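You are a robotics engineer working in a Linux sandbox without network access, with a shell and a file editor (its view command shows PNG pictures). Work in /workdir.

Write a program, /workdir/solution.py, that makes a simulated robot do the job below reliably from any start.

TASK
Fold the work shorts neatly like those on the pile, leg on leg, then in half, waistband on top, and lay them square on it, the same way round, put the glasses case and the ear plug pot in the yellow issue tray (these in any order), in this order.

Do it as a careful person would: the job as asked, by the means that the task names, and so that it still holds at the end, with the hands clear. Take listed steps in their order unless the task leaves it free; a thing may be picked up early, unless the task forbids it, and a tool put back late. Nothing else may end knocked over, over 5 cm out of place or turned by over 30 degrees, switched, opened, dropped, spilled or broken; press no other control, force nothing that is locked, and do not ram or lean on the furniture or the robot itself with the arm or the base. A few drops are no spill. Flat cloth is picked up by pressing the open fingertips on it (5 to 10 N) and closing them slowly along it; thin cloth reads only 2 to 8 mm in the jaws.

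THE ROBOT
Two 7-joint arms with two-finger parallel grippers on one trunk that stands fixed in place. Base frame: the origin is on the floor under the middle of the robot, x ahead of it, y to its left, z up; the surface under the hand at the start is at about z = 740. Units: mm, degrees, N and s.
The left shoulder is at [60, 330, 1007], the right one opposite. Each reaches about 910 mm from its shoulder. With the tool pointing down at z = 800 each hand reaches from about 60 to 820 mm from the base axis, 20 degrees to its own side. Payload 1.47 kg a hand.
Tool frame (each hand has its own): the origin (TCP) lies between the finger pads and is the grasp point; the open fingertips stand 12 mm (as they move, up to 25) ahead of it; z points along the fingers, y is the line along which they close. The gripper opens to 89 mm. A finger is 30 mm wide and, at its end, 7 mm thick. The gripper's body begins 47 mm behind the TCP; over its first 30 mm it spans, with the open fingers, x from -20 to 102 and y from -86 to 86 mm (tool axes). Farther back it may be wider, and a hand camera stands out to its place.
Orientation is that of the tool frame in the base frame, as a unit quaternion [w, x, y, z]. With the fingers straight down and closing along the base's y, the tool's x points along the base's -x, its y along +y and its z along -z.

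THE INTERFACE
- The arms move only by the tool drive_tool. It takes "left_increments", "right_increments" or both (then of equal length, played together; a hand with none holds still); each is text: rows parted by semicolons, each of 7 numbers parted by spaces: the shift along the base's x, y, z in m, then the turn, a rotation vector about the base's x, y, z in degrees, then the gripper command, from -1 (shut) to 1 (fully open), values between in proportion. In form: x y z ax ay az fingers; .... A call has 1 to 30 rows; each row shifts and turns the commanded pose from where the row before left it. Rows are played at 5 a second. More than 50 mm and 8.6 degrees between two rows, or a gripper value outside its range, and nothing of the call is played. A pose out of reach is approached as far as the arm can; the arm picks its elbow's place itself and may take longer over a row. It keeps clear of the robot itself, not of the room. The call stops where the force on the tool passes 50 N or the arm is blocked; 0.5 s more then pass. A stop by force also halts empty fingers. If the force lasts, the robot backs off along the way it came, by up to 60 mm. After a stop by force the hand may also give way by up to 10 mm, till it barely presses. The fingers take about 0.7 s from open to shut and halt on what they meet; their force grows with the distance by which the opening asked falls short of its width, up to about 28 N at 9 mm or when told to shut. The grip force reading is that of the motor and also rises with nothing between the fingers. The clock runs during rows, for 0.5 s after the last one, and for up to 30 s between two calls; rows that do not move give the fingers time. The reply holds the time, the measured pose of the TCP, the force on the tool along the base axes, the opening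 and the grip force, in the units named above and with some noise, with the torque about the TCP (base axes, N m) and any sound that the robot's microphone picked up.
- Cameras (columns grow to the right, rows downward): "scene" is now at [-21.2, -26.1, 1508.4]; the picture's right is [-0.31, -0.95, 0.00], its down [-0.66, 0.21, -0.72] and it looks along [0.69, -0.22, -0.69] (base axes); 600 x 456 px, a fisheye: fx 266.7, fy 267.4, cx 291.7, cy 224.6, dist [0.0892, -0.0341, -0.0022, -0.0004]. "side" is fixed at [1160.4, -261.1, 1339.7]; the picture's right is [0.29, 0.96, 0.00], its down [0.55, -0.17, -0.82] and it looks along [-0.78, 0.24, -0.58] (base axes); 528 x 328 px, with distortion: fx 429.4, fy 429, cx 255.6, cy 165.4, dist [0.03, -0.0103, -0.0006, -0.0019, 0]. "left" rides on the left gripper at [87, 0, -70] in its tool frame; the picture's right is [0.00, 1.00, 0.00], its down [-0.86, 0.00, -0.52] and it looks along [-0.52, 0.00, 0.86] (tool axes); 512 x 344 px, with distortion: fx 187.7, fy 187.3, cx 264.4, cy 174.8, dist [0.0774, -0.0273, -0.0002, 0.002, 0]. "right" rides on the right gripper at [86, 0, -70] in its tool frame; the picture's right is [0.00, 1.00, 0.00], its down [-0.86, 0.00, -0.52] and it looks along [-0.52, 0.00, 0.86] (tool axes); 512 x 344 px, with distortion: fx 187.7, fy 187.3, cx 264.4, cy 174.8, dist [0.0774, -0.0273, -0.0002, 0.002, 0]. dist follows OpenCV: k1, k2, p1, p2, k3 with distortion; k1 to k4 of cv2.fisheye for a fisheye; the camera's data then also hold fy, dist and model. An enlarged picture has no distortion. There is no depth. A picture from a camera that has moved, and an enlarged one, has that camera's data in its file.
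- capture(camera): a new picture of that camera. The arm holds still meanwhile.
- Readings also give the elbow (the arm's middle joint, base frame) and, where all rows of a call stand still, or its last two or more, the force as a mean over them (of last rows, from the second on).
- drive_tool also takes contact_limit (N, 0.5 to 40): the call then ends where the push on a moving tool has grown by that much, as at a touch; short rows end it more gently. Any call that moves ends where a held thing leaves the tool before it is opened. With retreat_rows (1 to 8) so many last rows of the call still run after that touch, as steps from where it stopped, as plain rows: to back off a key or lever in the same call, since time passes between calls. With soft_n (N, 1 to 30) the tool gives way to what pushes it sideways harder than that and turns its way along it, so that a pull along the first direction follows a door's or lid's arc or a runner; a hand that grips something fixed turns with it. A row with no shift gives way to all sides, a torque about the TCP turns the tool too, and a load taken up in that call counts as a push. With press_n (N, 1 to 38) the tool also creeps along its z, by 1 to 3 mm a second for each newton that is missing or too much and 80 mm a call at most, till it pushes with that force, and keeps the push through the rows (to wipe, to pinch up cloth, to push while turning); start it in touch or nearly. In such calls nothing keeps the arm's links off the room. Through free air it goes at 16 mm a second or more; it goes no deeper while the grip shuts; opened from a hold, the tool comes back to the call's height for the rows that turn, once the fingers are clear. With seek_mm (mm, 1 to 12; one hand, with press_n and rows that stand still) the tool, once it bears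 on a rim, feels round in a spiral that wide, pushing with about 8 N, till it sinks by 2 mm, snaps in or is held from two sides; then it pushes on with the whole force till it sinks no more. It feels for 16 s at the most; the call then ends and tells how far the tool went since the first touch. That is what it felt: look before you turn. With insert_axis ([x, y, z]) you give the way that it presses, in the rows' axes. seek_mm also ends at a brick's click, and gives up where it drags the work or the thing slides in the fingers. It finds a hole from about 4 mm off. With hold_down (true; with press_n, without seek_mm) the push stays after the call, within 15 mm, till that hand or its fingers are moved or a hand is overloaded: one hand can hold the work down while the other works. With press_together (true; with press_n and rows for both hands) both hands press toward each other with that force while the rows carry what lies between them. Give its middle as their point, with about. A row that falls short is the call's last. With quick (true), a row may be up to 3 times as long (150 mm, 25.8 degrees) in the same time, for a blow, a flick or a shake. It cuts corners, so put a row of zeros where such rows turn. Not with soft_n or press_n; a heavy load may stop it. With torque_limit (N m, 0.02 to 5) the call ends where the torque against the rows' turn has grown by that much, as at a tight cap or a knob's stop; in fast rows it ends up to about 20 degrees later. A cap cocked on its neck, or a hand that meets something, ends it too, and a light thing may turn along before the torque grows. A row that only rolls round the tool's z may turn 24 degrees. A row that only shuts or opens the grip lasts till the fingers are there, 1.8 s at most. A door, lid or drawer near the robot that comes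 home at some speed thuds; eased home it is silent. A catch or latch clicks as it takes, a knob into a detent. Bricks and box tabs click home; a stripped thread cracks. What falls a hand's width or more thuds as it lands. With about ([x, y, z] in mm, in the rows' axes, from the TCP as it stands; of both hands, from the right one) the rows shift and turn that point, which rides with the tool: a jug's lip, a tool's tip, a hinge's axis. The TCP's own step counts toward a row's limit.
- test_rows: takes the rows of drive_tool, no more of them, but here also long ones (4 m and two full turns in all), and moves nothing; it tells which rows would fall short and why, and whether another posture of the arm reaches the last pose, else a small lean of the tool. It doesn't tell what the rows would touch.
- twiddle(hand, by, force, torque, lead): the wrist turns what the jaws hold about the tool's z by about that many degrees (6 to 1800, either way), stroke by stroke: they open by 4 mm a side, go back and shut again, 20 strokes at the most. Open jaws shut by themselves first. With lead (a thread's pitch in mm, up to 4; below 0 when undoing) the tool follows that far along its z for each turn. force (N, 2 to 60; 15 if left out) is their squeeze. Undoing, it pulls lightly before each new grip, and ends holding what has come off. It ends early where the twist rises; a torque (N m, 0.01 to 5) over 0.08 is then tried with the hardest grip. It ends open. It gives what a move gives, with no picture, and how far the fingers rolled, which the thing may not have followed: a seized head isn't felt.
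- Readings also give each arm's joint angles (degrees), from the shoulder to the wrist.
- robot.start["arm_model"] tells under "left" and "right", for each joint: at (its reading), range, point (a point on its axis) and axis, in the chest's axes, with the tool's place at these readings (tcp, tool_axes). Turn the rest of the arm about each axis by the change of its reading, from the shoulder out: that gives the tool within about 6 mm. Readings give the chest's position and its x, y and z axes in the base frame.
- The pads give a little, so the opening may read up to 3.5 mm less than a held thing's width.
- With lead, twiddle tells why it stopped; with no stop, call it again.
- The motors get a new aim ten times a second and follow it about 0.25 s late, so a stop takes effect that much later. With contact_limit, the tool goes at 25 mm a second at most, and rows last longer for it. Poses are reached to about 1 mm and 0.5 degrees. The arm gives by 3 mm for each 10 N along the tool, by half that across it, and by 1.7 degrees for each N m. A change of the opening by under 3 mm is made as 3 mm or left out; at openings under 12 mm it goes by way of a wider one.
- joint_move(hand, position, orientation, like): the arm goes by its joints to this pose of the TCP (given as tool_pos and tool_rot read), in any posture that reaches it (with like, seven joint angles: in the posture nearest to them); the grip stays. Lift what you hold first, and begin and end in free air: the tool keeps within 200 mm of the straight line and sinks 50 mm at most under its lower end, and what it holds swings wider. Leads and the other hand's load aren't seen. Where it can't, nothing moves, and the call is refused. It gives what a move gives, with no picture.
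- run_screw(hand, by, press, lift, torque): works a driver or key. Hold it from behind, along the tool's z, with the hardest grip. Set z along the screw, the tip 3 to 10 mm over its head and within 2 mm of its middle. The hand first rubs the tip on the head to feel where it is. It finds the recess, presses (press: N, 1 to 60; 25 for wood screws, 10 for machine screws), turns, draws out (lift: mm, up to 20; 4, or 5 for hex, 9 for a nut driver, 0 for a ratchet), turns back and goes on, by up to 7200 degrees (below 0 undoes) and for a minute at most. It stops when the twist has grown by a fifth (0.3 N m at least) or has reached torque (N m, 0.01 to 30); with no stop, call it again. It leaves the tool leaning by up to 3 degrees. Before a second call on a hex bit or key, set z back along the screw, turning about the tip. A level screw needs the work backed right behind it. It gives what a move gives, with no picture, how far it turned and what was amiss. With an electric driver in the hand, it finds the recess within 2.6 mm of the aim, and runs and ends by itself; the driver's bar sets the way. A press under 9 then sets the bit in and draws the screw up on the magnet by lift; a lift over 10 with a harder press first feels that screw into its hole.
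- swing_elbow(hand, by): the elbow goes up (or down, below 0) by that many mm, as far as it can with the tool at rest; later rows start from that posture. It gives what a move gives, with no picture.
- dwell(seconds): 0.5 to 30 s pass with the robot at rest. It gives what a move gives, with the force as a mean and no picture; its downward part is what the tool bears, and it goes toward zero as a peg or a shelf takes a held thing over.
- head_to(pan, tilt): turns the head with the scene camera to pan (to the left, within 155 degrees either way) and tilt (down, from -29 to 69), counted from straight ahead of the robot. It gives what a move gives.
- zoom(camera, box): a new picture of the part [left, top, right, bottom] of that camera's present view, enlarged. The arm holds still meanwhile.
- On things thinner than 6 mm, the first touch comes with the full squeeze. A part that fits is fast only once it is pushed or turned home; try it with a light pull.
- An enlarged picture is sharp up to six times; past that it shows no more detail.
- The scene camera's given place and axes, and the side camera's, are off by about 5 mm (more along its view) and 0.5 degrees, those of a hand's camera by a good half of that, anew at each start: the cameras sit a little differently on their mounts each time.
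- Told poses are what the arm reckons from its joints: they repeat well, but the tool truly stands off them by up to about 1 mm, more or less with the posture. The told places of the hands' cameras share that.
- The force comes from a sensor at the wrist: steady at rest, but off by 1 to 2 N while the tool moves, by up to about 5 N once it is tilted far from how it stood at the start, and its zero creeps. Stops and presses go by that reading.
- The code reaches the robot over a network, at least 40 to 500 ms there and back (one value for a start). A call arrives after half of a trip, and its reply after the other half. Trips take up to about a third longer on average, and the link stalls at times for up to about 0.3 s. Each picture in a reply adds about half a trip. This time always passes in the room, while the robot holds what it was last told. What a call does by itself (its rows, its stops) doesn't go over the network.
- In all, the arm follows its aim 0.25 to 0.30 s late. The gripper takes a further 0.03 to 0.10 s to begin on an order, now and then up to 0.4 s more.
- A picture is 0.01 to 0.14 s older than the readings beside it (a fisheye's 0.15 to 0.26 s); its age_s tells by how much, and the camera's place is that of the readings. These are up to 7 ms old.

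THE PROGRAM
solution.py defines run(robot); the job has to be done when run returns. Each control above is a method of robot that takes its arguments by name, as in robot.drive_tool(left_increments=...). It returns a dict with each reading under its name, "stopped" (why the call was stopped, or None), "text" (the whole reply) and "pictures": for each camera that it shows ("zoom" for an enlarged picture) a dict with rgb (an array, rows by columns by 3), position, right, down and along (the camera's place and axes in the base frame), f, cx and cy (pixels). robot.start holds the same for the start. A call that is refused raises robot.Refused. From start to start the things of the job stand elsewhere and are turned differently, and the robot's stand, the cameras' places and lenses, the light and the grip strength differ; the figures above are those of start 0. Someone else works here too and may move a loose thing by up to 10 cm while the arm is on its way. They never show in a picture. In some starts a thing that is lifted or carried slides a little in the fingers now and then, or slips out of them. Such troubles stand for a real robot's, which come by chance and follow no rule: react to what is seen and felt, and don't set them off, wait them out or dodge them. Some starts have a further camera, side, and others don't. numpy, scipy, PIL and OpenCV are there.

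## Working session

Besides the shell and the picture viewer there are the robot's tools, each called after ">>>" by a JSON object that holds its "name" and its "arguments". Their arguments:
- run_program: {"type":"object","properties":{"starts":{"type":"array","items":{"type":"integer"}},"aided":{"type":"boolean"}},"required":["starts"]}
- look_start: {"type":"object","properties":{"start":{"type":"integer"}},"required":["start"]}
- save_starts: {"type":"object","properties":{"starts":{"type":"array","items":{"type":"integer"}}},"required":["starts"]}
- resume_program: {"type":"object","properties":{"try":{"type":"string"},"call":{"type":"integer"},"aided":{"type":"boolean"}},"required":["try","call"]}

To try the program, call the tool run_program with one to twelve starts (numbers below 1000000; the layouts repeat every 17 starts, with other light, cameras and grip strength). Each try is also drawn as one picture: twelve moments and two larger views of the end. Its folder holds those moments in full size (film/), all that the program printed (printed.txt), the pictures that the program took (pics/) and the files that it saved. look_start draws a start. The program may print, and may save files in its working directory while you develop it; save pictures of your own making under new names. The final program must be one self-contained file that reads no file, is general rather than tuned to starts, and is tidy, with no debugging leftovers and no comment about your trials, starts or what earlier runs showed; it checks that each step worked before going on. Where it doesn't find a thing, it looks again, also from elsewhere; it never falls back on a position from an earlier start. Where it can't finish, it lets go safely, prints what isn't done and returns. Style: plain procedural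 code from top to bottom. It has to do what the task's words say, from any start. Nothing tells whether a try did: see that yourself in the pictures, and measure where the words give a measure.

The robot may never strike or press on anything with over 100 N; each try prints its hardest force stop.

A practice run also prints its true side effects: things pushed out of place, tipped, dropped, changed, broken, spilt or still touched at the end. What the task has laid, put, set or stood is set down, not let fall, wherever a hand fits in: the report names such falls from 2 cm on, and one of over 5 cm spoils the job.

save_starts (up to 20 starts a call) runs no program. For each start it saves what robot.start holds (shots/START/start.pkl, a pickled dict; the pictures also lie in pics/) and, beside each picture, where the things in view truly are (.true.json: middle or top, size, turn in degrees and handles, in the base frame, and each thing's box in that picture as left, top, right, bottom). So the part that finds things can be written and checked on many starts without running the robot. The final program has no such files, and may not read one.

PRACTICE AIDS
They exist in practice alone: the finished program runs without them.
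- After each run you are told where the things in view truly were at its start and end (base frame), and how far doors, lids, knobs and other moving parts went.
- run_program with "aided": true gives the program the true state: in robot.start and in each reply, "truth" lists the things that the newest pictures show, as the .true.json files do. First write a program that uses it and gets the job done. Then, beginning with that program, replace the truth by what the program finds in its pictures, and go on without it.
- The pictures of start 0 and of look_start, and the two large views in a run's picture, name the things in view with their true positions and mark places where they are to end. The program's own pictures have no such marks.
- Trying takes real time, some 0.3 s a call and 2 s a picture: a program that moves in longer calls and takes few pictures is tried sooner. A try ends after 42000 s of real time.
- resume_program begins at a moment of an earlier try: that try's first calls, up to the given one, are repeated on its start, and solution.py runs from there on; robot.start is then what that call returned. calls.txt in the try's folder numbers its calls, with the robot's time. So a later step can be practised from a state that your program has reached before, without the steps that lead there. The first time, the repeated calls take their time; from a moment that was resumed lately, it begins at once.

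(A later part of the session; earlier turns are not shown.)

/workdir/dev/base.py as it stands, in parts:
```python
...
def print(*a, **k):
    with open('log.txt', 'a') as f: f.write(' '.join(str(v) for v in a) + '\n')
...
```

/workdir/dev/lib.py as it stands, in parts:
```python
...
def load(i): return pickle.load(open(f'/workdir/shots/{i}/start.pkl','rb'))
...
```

View /workdir/pics/a.png

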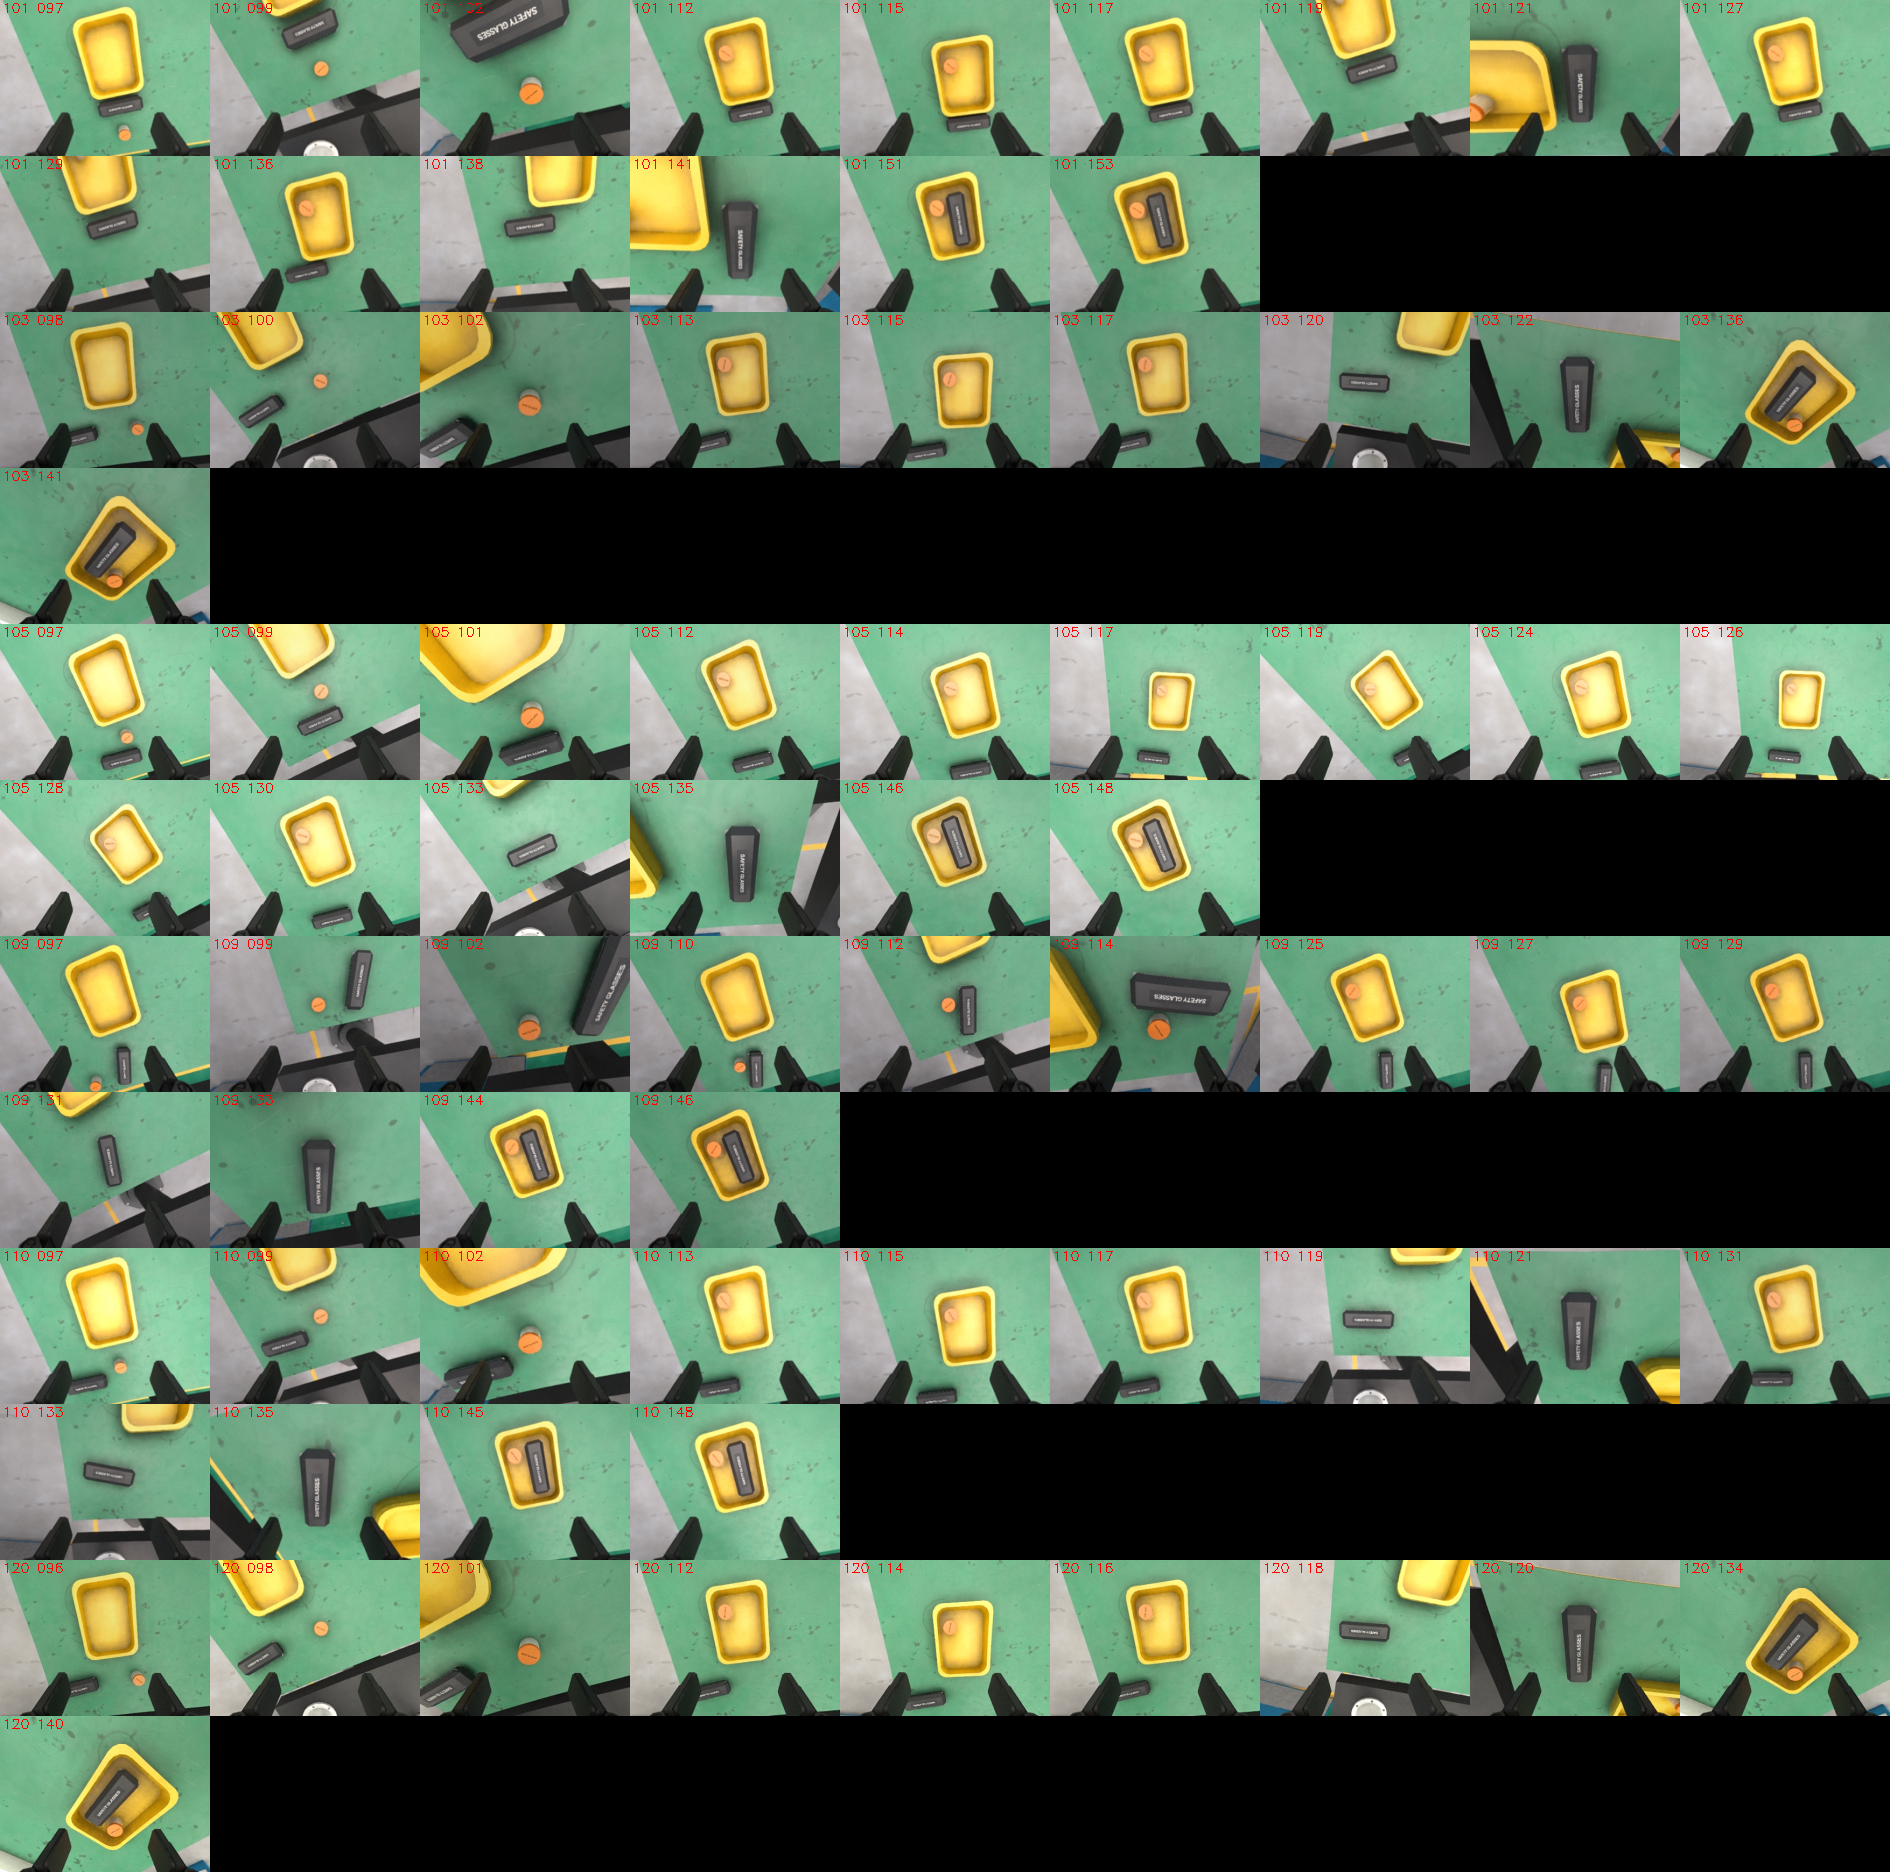

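View /workdir/runs/024_start120/film.png

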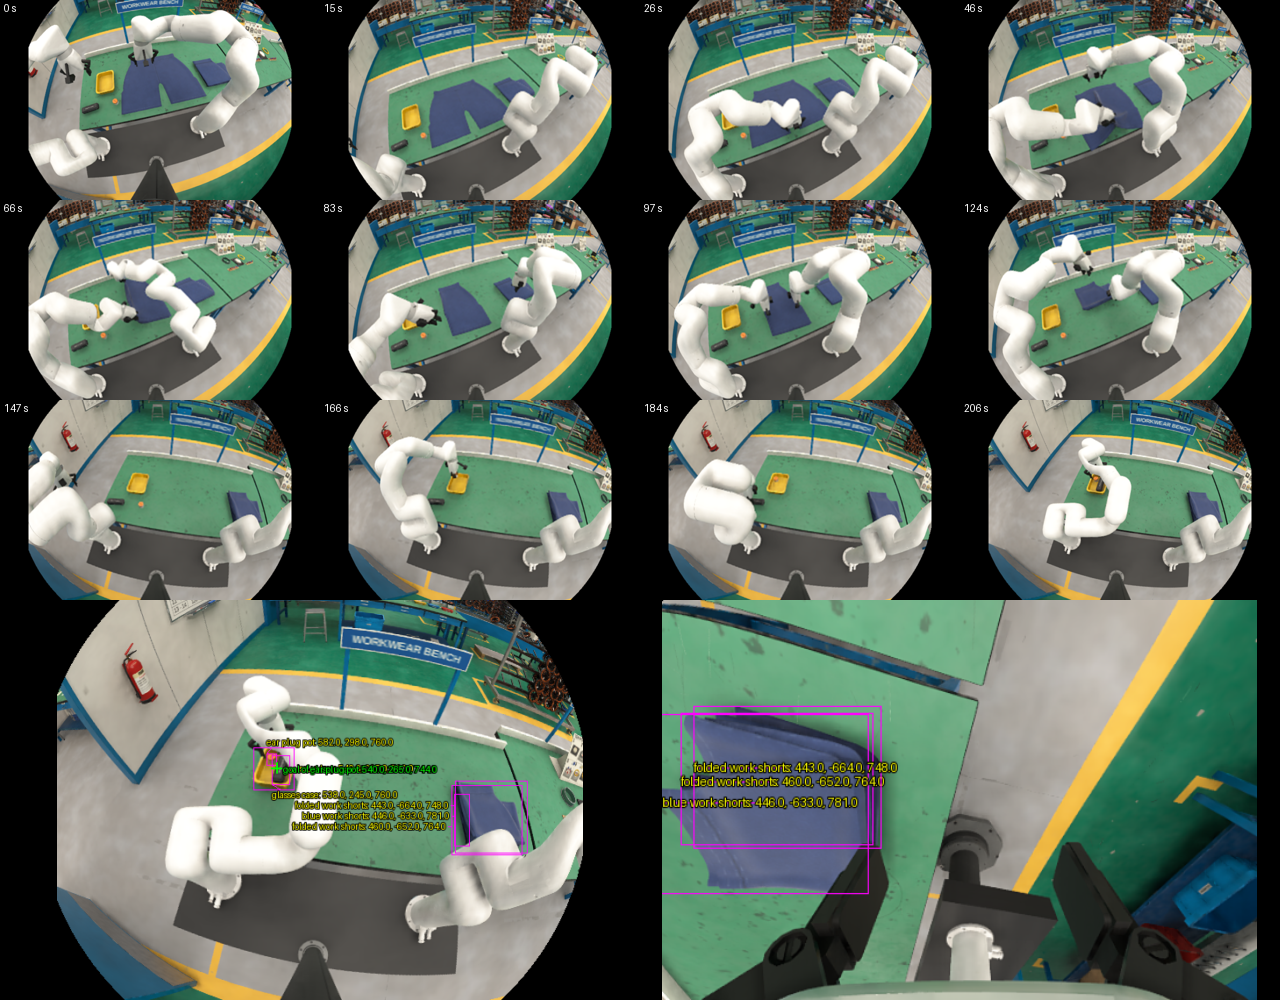

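```bash
cd /workdir && tail -22 runs/024_start120/calls.txt | tr '\n' ';'; echo; for n in 118 120 134 140; do python3 -c "
import json;j=json.load(open('runs/024_start120/pics/${n}_left.json'));print('$n',j['position'],j['right'],j['along'])"; done; echo 109; sed -n 78,100p runs/023_start109/calls.txt | tr '\n' ';'; echo; echo 110; sed -n 92,112p runs/023_start110/calls.txt | tr '\n' ';'; echo; grep -E "L \[" runs/018_start35/log.txt | tail -12 | cut -c1-130
```

```text
92 177.0 s capture;93 179.0 s drive_tool;94 179.0 s capture;95 182.5 s drive_tool;96 182.6 s capture;97 183.6 s drive_tool;98 186.4 s drive_tool;99 188.4 s drive_tool;100 191.9 s drive_tool;101 195.1 s drive_tool;102 196.3 s drive_tool;103 198.1 s drive_tool;104 199.9 s drive_tool;105 200.7 s drive_tool;106 201.4 s drive_tool;107 202.2 s drive_tool;108 202.3 s capture;109 203.3 s drive_tool;110 204.0 s drive_tool;111 204.8 s drive_tool;112 205.6 s drive_tool;113 205.7 s capture;
118 [358.5, 387.0, 1051.0] [0.1867, -0.9824, 0.0097] [-0.2513, -0.0573, -0.9663]
120 [335.7, 483.3, 909.3] [0.9928, 0.1189, -0.0122] [0.0517, -0.5195, -0.8529]
134 [454.3, 204.9, 960.0] [-0.6024, 0.794, -0.082] [0.4308, 0.2369, -0.8708]
140 [454.3, 204.9, 960.0] [-0.6024, 0.794, -0.082] [0.4308, 0.2368, -0.8708]
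109
78 182.1 s drive_tool;79 182.3 s capture;80 183.5 s drive_tool;81 186.4 s drive_tool;82 188.7 s drive_tool;83 190.0 s drive_tool;84 192.1 s drive_tool;85 194.3 s drive_tool;86 194.5 s capture;87 196.7 s drive_tool;88 196.8 s capture;89 200.3 s drive_tool;90 200.4 s capture;91 201.7 s drive_tool;92 204.5 s drive_tool;93 206.2 s drive_tool;94 209.7 s drive_tool;95 213.1 s drive_tool;96 214.4 s drive_tool;97 216.3 s drive_tool;98 219.0 s drive_tool;99 219.2 s capture;100 220.6 s drive_tool;
110
92 197.7 s capture;93 199.9 s drive_tool;94 200.0 s capture;95 204.0 s drive_tool;96 204.2 s capture;97 205.4 s drive_tool;98 208.3 s drive_tool;99 210.3 s drive_tool;100 212.3 s drive_tool;101 213.8 s drive_tool;102 215.8 s drive_tool;103 218.5 s drive_tool;104 218.6 s capture;105 221.0 s drive_tool;106 221.2 s capture;107 225.0 s drive_tool;108 225.2 s capture;109 226.4 s drive_tool;110 229.2 s drive_tool;111 231.3 s drive_tool;112 234.6 s drive_tool;
134  239.8 put_in_tray/follow  | L [540,247,788] ln0 F[0,0,0] g48.0 j[-100,-58,99,119,65,68,148]
135  242.3 set_down/touch  | L [540,247,751] ln0 F[0,0,0] g48.0 j[-102,-60,103,120,69,65,147]
136  243.3 set_down/set_fingers  | L [540,247,751] ln0 F[0,0,1] g58.4 j[-102,-60,104,119,69,65,147]
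137  245.1 set_down/follow  | L [540,247,842] ln0 F[1,0,1] g58.4 j[-98,-55,92,117,59,73,150]
138  246.9 look/follow  | L [527,250,864] ln5 F[0,0,0] g88.8 j[-104,-93,69,119,87,112,175]
139  247.7 look/follow  | L [527,250,864] ln5 F[0,0,1] g88.8 j[-104,-93,69,119,87,112,175]
140  248.5 look/follow  | L [527,250,864] ln5 F[0,0,1] g88.8 j[-104,-93,69,119,87,112,175]
141  249.3 look/follow  | L [527,250,864] ln5 F[0,0,1] g88.8 j[-104,-93,69,119,87,112,175]
143  250.2 look/follow  | L [527,250,864] ln5 F[0,0,1] g88.8 j[-104,-93,69,119,87,112,175]
144  251.0 look/follow  | L [527,250,864] ln5 F[0,0,1] g88.8 j[-104,-93,69,119,87,112,175]
145  251.8 look/follow  | L [527,250,864] ln5 F[0,0,1] g88.8 j[-104,-93,69,119,87,112,175]
146  252.6 look/follow  | L [527,250,864] ln5 F[0,0,1] g88.8 j[-104,-93,69,119,87,112,175]
```

```bash
cd /workdir && cmp solution.py dev/sol_final_a.py && echo same && wc -l solution.py && python3 -m py_compile solution.py && grep -nE "open\(|pickle|truth|imwrite|np\.save|\.save\(" solution.py; ls; sed -n 1,430p solution.py
```

```text
same
848 solution.py
__pycache__
build.sh
dev
pics
runs
shots
solution.py
src
start0
"""Fold the work shorts, lay them on the pile, then put the ear plug pot and the glasses case in the tray.

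Base frame, mm and degrees. A pose is a pair: the TCP's place and a Rotation. A yaw of 180 has the
hand's camera straight ahead of its fingers. A lean is a level vector: where the fingers point, and by how much.
"""
import cv2
import numpy as np
from scipy.interpolate import CubicHermiteSpline
from scipy.spatial.transform import Rotation
from scipy.stats import theilslopes

L, R = "left", "right"
TABLE = 740.0
OPEN = 88.8
TIP = 25.0
SHOULDER = {L: np.array([60.0, 330.0, 1007.0]), R: np.array([60.0, -330.0, 1007.0])}
DOWN = Rotation.from_quat([0, 1, 0, 0])

readings = {}
opening = {L: OPEN, R: OPEN}
camera_shift = {L: np.zeros(3), R: np.zeros(3)}


class Failed(Exception):
    """A step can't be brought about."""


class Slipped(Failed):
    """What a hand held is gone."""


# ---------------------------------------------------------------- geometry

def way(angle):
    return np.array([np.cos(np.radians(angle)), np.sin(np.radians(angle))])


def heading(vector):
    return np.degrees(np.arctan2(vector[1], vector[0]))


def wrap(angle, period=360):
    return (angle + period / 2) % period - period / 2


def axes(angle):
    """Rows: the directions ahead and to the left in a frame that is turned by that angle."""
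    return np.array([way(angle), way(angle + 90)])


def at(point, z):
    return np.array([point[0], point[1], z], float)


def orientation(yaw, lean=(0, 0)):
    tilt = Rotation.from_rotvec(np.radians([lean[1], -lean[0], 0]))
    return tilt * Rotation.from_euler("z", yaw, degrees=True) * DOWN


def within_reach(hand, offset, point, yaw, lean, outward=None, reach=634):
    """The pose with the tool's point offset at point, leaned further outward until the wrist is in reach."""
    if outward is None:
        outward = heading(point - SHOULDER[hand])
    for more in range(90):
        total = np.array(lean, float) + more * way(outward)
        turn = orientation(yaw, total)
        tcp, z = point - turn.apply(offset), turn.apply([0, 0, 1])
        wrist = tcp - 247 * z - SHOULDER[hand]
        if np.hypot(wrist @ z, np.linalg.norm(np.cross(wrist, z)) - 76) < reach or np.linalg.norm(total) > 60:
            break
    return tcp, turn


def aim(hand, point, yaw, lean=(0, 0), **limits):
    """The pose that has the shut fingertips at point."""
    return within_reach(hand, [0, 0, TIP], np.array(point, float), yaw, lean, **limits)


def view(hand, point, distance, yaw):
    """The pose from which the hand's camera looks down on point, clear of the fingers."""
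    offset = np.array([87, 0, -70]) + distance * np.array([-0.284, 0, 0.959])
    return within_reach(hand, offset, np.array(point, float), yaw, -16 * way(yaw), reach=625)


# ---------------------------------------------------------------- moving

def keep(reply):
    readings.update(reply)
    return reply


def pose(hand):
    w, x, y, z = readings[hand + "_tool_rot"]
    return np.array(readings[hand + "_tool_pos"], float), Rotation.from_quat([x, y, z, w])


def tip(hand):
    tcp, turn = pose(hand)
    return tcp + turn.apply([0, 0, TIP])


def gap(hand):
    return readings[hand + "_finger_gap"]


def shifted(hand, *shift):
    tcp, turn = pose(hand)
    return tcp + shift, turn


def way_out(hand, *shifts):
    """Poses that give the fingers time to open, and then take the hand off through those shifts."""
    return [pose(hand)] * 2 + [shifted(hand, *shift) for shift in shifts]


def drive(robot, rows, **options):
    """Play each hand's rows of shift (mm), turn (degrees) and opening (mm); tell what stopped them, if anything."""
    texts = {}
    for hand, table in rows.items():
        table = np.array(table, float) / [1000, 1000, 1000, 1, 1, 1, OPEN / 2] - [0, 0, 0, 0, 0, 0, 1]
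        texts[hand + "_increments"] = "; ".join(" ".join("%.5f" % v for v in row) for row in table)
    return keep(robot.drive_tool(**texts, **options))["stopped"] or ""


def move(robot, rows, **options):
    """As drive, for hands that are to keep what they hold."""
    stopped = drive(robot, rows, **options)
    if "left the tool" in stopped:
        raise Slipped("what was held slipped out of the fingers")
    return stopped


def rows_through(paths, step):
    """Rows for each hand through its poses, in step with the other, and for each row the pose it is bound for."""
    rows, bound_for = {hand: [] for hand in paths}, []
    last = {hand: pose(hand) for hand in paths}
    for i in range(len(next(iter(paths.values())))):
        moves = {hand: (path[i][0] - last[hand][0], np.degrees((path[i][1] * last[hand][1].inv()).as_rotvec()))
                 for hand, path in paths.items()}
        count = 1 + int(max(max(np.linalg.norm(s) / step, np.linalg.norm(t) / 8) for s, t in moves.values()))
        for hand, (shift, turn) in moves.items():
            rows[hand] += [[*shift / count, *turn / count, opening[hand]]] * count
            last[hand] = paths[hand][i]
        bound_for += [i] * count
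    return rows, bound_for


def follow(robot, paths, step=40, slack=25):
    """Move the hands through their poses. Where an arm is stopped or falls short, it goes on a few times."""
    setbacks = 0
    while setbacks < 4:
        rows, bound_for = rows_through(paths, step)
        ends = {hand: pose(hand)[0] + np.cumsum(np.array(table)[:30, :3], 0) for hand, table in rows.items()}
        move(robot, {hand: table[:30] for hand, table in rows.items()})
        misses = sum(np.linalg.norm(ends[hand] - pose(hand)[0], axis=1) for hand in paths)
        if misses[-1] < 7 * len(paths):
            if len(bound_for) <= 30:
                return
            done = 29
        else:
            setbacks += 1
            done = int(np.argmin(misses))
        first = bound_for[min(done + 1, len(bound_for) - 1)]
        paths = {hand: path[first:] for hand, path in paths.items()}
    if any(np.linalg.norm(path[-1][0] - pose(hand)[0]) > slack for hand, path in paths.items()):
        raise Failed("an arm doesn't get where it has to go")


def plain_posture(hand, tcp, turn):
    """Roughly the joint angles that reach a pose with the elbow up."""
    wrist = tcp - turn.apply([0, 0, 247]) - SHOULDER[hand]
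    out = np.hypot(*wrist[:2]) - 76
    bend = np.degrees(np.arccos(min(np.hypot(out, wrist[2]) / 649, 1)))
    lift, elbow = 80 - heading([out, wrist[2]]) - bend, 23 + 2 * bend
    swing, roll = heading(wrist), wrap(heading(wrist) - heading(turn.apply([1, 0, 0])))
    side = 1 if hand == R else -1
    return [float(angle) for angle in (side * swing, lift, 0, elbow, 0, 180 - lift - elbow, side * roll)]


def travel(robot, hand, target):
    """Take an empty hand through free air, into the arm's plain posture if there is a way to it."""
    tcp, turn = target
    x, y, z, w = turn.as_quat().tolist()
    try:
        keep(robot.joint_move(hand=hand, position=tcp.tolist(), orientation=[w, x, y, z],
                              like=plain_posture(hand, tcp, turn)))
    except robot.Refused:
        follow(robot, {hand: [target]}, slack=100)


def touch(robot, hand, depth, force=3):
    """Lower the hand by up to that depth; tell whether it met something."""
    rows, _ = rows_through({hand: [shifted(hand, 0, 0, -depth)]}, 5)
    return bool(move(robot, rows, contact_limit=force))


def set_fingers(robot, hands, mm, steps=1, **options):
    rows = {hand: [[0] * 6 + [v] for v in np.linspace(opening[hand], mm, steps + 1)[1:]] for hand in hands}
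    opening.update({hand: mm for hand in hands})
    drive(robot, rows, **options)


def pinch(robot, spots, mm, force=7, hover=60, to=0):
    """Press the fingertips, mm apart, on the cloth at each hand's (point, yaw) and close them along it."""
    paths = {}
    for hand, (point, yaw) in spots.items():
        opening[hand] = mm
        outward = yaw + 180 * (way(yaw) @ (point - SHOULDER[hand][:2]) < 0)
        tcp, turn = aim(hand, at(point, TABLE + 5), yaw, outward=outward, reach=640)
        z = turn.apply([0, 0, 1])
        tcp = tcp + 12 * (mm / OPEN) ** 2.5 * z + [0, 0, 16 + 15 * np.linalg.norm(z[:2])]
        above = aim(hand, at(point, TABLE + 25 + hover), yaw)
        paths[hand] = [above] * (hover > 0) + [(tcp, turn)] * 2
    follow(robot, paths, slack=8)
    for hand in spots:
        if not touch(robot, hand, 35):
            raise Failed("the fingertips don't meet the bench")
    set_fingers(robot, spots, mm, press_n=force)
    set_fingers(robot, spots, to, int((mm - to) / 8), press_n=force)


# ---------------------------------------------------------------- seeing

BENCH_COLOUR = np.array([99, 160, 126], "f")
CELL = 2.0
GRID = np.stack(np.meshgrid(np.arange(60, 1150, CELL), np.arange(-1200, 650, CELL), indexing="ij"), -1)


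def project(picture, points):
    """Pixel columns and rows of points; those out of view land far outside the picture."""
    d = points - picture["position"]
    x, y, z = d @ picture["right"], d @ picture["down"], d @ picture["along"]
    k = picture.get("dist", [0] * 5)
    if picture.get("model") == "fisheye":
        r = np.hypot(x, y) + 1e-9
        t = np.arctan2(r, z)
        s = t * np.polyval([*k[::-1], 1], t * t) / r
        u, v, seen = x * s, y * s, t < 1.2
    else:
        x, y = x / np.maximum(z, 1), y / np.maximum(z, 1)
        r2 = x * x + y * y
        s = np.polyval([k[4], k[1], k[0], 1], r2)
        u = x * s + 2 * k[2] * x * y + k[3] * (r2 + 2 * x * x)
        v = y * s + 2 * k[3] * x * y + k[2] * (r2 + 2 * y * y)
        seen = (z > 1) & (r2 < 3)
    u = picture["cx"] + picture["f"] * u
    v = picture["cy"] + picture.get("fy", picture["f"]) * v
    return np.where(seen, u, -99).astype("f"), np.where(seen, v, -99).astype("f")


def disc(mm):
    n = int(mm / CELL) | 1
    return cv2.getStructuringElement(cv2.MORPH_ELLIPSE, (n, n))


def tidy(mask, mm=6):
    mask = cv2.morphologyEx(mask.astype("uint8"), cv2.MORPH_OPEN, disc(mm))
    return cv2.morphologyEx(mask, cv2.MORPH_CLOSE, disc(mm))


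def balanced(rgb):
    """The colours freed of the camera's cast and brightness, by way of the green bench, unless that is burnt out."""
    r, g, b = rgb.transpose(2, 0, 1)
    bench = rgb[(r < 0.9 * g) & (b < 1.05 * g) & (g > 40)]
    if len(bench) < 2000:
        return rgb
    seen = np.median(bench[::7], 0)
    return rgb * (BENCH_COLOUR / seen if seen[1] < 250 else 0.6)


def colour_map(picture, z, colour):
    """A mask over GRID: where the picture, laid on the level z, shows that colour."""
    u, v = project(picture, np.dstack([GRID, np.full(GRID.shape[:2], z)]))
    rgb = cv2.remap(np.ascontiguousarray(picture["rgb"]), u, v, cv2.INTER_LINEAR)
    r, g, b = balanced(cv2.GaussianBlur(rgb.astype("f"), (0, 0), 0.7) + 1).transpose(2, 0, 1)
    if colour == "blue":
        deep = tidy((b > 1.25 * g) & (r > 0.6 * g), 10)
        return tidy((b > 1.07 * g) & (cv2.dilate(deep, disc(18)) > 0))
    green = tidy((r > 0.42 * g) & (r < 0.9 * g) & (b < 1.03 * g) & (g > 40))
    outlines = cv2.findContours(green, cv2.RETR_EXTERNAL, cv2.CHAIN_APPROX_SIMPLE)[0]
    if not outlines:
        return green
    hull = cv2.fillConvexPoly(np.zeros_like(green), cv2.convexHull(max(outlines, key=cv2.contourArea)), 1)
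    on_bench = cv2.erode(hull, disc(14)) > 0
    warm = on_bench & (b < 0.78 * r) & (r > 0.84 * g) & (r > 60)
    grey = on_bench & (r > 0.78 * g) & (b > 0.8 * g) & (b < 1.25 * g) & ~warm
    if "fingertips" in picture:
        columns, rows = picture["fingertips"]
        grey &= (v < rows.min()) | ((u > columns[0]) & (u < columns[1]))
    if colour == "dark grey":
        return tidy(grey & (g < 135), 14)
    hue = (g - b) / np.maximum(r - b, 1)
    orange = warm & (hue < 0.62)
    if colour == "orange and grey":
        return tidy(orange | (grey & (cv2.dilate(tidy(orange), disc(70)) > 0)))
    shades = {"warm": warm, "yellow": hue > 0.58, "orange": orange, "deep orange": hue < 0.56}
    return tidy(warm & shades[colour])


def patches(picture, z, colour, least):
    """The patches of that colour with at least that area, each as its points, the largest first."""
    count, labels, stats, _ = cv2.connectedComponentsWithStats(colour_map(picture, z, colour), connectivity=4)
    areas = stats[:, cv2.CC_STAT_AREA] * CELL ** 2
    return [GRID[labels == i] for i in sorted(range(1, count), key=lambda i: -areas[i]) if areas[i] >= least]


def cloth_at(picture, z, near):
    found = [p for p in patches(picture, z, "blue", 8000) if np.linalg.norm(p - near[:2], axis=1).min() < 100]
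    return min(found, key=lambda p: np.linalg.norm(p - near[:2], axis=1).min(), default=None)


def box(points):
    """Middle, length, width and the long side's direction (-90 to 90) of the least rectangle round points."""
    middle, (a, b), angle = cv2.minAreaRect(points.astype("f"))
    return np.array(middle), max(a, b) + CELL, min(a, b) + CELL, wrap(angle + 90 * (b > a), 180)


def edge(along, across, low, high):
    """Slope and offset of the straight line that bounds points on the side of greatest across."""
    stations = np.arange(low, high, 5.0)
    rim = np.array([(s, across[near].max()) for s in stations if (near := abs(along - s) < 2.5).any()])
    if len(rim) < max(3, 0.6 * len(stations)):
        raise Failed("an edge of the cloth is not in view")
    return theilslopes(rim[:, 1], rim[:, 0], method="joint")[:2]


def read_shorts(picture):
    """The middle of the hem, the direction to the waist and the length of the shorts that lie spread out."""
    for points in patches(picture, TABLE + 5, "blue", 120000):
        mask = np.zeros(GRID.shape[:2], "uint8")
        mask[tuple(np.rint((points - GRID[0, 0]) / CELL).astype(int).T)] = 1
        gaps = tidy(cv2.morphologyEx(mask, cv2.MORPH_CLOSE, disc(110)) > mask, 14)
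        count, labels = cv2.connectedComponents(gaps)
        slits = [GRID[labels == i] for i in range(1, count)]
        slit = min((s for s in slits if box(s)[1] > 80), default=None,
                   key=lambda s: np.linalg.norm(s - points.mean(0), axis=1).min())
        if slit is None:
            continue
        ahead = np.linalg.svd(slit - slit.mean(0), full_matrices=False)[2][0]
        angle = heading(ahead * np.sign(ahead @ (points.mean(0) - slit.mean(0))))
        u, v = axes(angle) @ (points - slit.mean(0)).T
        low, high = np.percentile(u[abs(v) < 120], [0.3, 99.7])
        return slit.mean(0) + low * way(angle), angle, high - low


def read_hem(picture, hem, angle):
    """The middle of the gap between the legs at the hem, and its width a little way up."""
    u, v = axes(angle) @ (GRID[colour_map(picture, TABLE + 4, "blue") > 0] - hem).T
    near = abs(u) < 100
    start = -np.polyval(edge(abs(v[near]), -u[near], 60, 130), 80)
    band = np.sort(v[(abs(u - start - 40) < 15) & (abs(v) < 150)])
    i = np.argmax(np.diff(band)) if len(band) > 1 else None
    if i is not None and 20 < band[i + 1] - band[i] < 120:
        return hem + np.array([start, (band[i] + band[i + 1]) / 2]) @ axes(angle), band[i + 1] - band[i]


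def read_waist(picture, waist, angle):
    """The middle of the waistband's outer edge, and the direction square to that edge."""
    points = cloth_at(picture, TABLE + 7, waist)
    if points is None:
        return None
    u, v = axes(angle) @ (points - waist).T
    angle -= np.degrees(np.arctan(edge(v, u, -140, 140)[0]))
    u, v = axes(angle) @ (points - waist).T
    end = edge(v, u, -60, 60)[1]
    right, left = np.percentile(v[abs(u - end + 60) < 12], [0.5, 99.5])
    if 300 < left - right < 500 and abs(end) < 70:
        return waist + np.array([end, (left + right) / 2]) @ axes(angle), angle


def read_folded(picture, z, near):
    """Of folded shorts: the corner where waistband and long fold meet, that fold's direction, length and width."""
    points = cloth_at(picture, z, near)
    if points is None:
        return None
    angle = wrap(box(points)[3], 90)
    for _ in range(2):
        u, v = axes(angle) @ points.T
        angle += np.degrees(np.arctan(edge(u, v, max(u.min() + 40, u.max() - 270), u.max() - 25)[0]))
    u, v = axes(angle) @ points.T
    left = np.polyval(edge(u, v, u.max() - 220, u.max() - 25), u.max() - 120)
    far = np.polyval(edge(v, u, left - 160, left - 20), left - 90)
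    return np.array([far, left]) @ axes(angle), angle, far - np.percentile(u, 0.5), left - np.percentile(v, 0.2)


def camera_error(picture, tcp, turn):
    """How far a hand's camera truly sits from its told place (tool axes), by where it shows the open fingertips."""
    x, y = np.meshgrid(np.arange(35, -15, -0.25), np.arange(-70, 70, 0.25), indexing="ij")
    plane = np.dstack([x, y, np.full(x.shape, 12.0)])
    u, v = project(picture, tcp + plane @ turn.as_matrix().T)
    blue = cv2.GaussianBlur(cv2.remap(picture["rgb"][..., 2].astype("f"), u, v, cv2.INTER_LINEAR), (0, 0), 1.5)
    dark = blue < (np.percentile(blue, 3) + np.median(blue)) / 2
    tops, insides = [], []
    for side in (-1, 1):
        finger = dark & (side * y > 25)
        if finger.sum() < 1000:
            return None
        tops.append(np.percentile(x[finger], 99.7))
        insides.append(side * np.percentile(side * y[finger & (x > tops[-1] - 15)], 0.7))
    told = turn.inv().apply(picture["position"] - tcp)
    seen = np.array([np.mean(tops), np.mean(insides), 12])
    error = [15, 0, 12] - (seen - told) * OPEN / (insides[1] - insides[0]) - told
    return error if np.linalg.norm(error) < 14 else None


def snap(robot, camera):
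    picture = dict(keep(robot.capture(camera=camera))["pictures"][camera])
    if camera in camera_shift:
        tcp, turn = pose(camera)
        picture["position"] = picture["position"] + turn.apply(camera_shift[camera])
        picture["fingertips"] = project(picture, tcp + turn.apply([[20, -40, 12], [20, 40, 12]]))
    return picture


def look(robot, hand, point, distance, yaw, reader, what):
    """What reader makes of the hand's picture of point; failing that, of pictures from other places."""
    opening[hand] = OPEN
    for scale, swing in ((1, 0), (1.3, 20), (1.15, -20)):
        follow(robot, {hand: [view(hand, point, scale * distance, yaw + swing)]}, slack=150)
        try:
            found = reader(snap(robot, hand))
        except Failed:
            continue
        if found is not None:
            return found
    raise Failed("can't make out " + what)


# ---------------------------------------------------------------- the shorts
```

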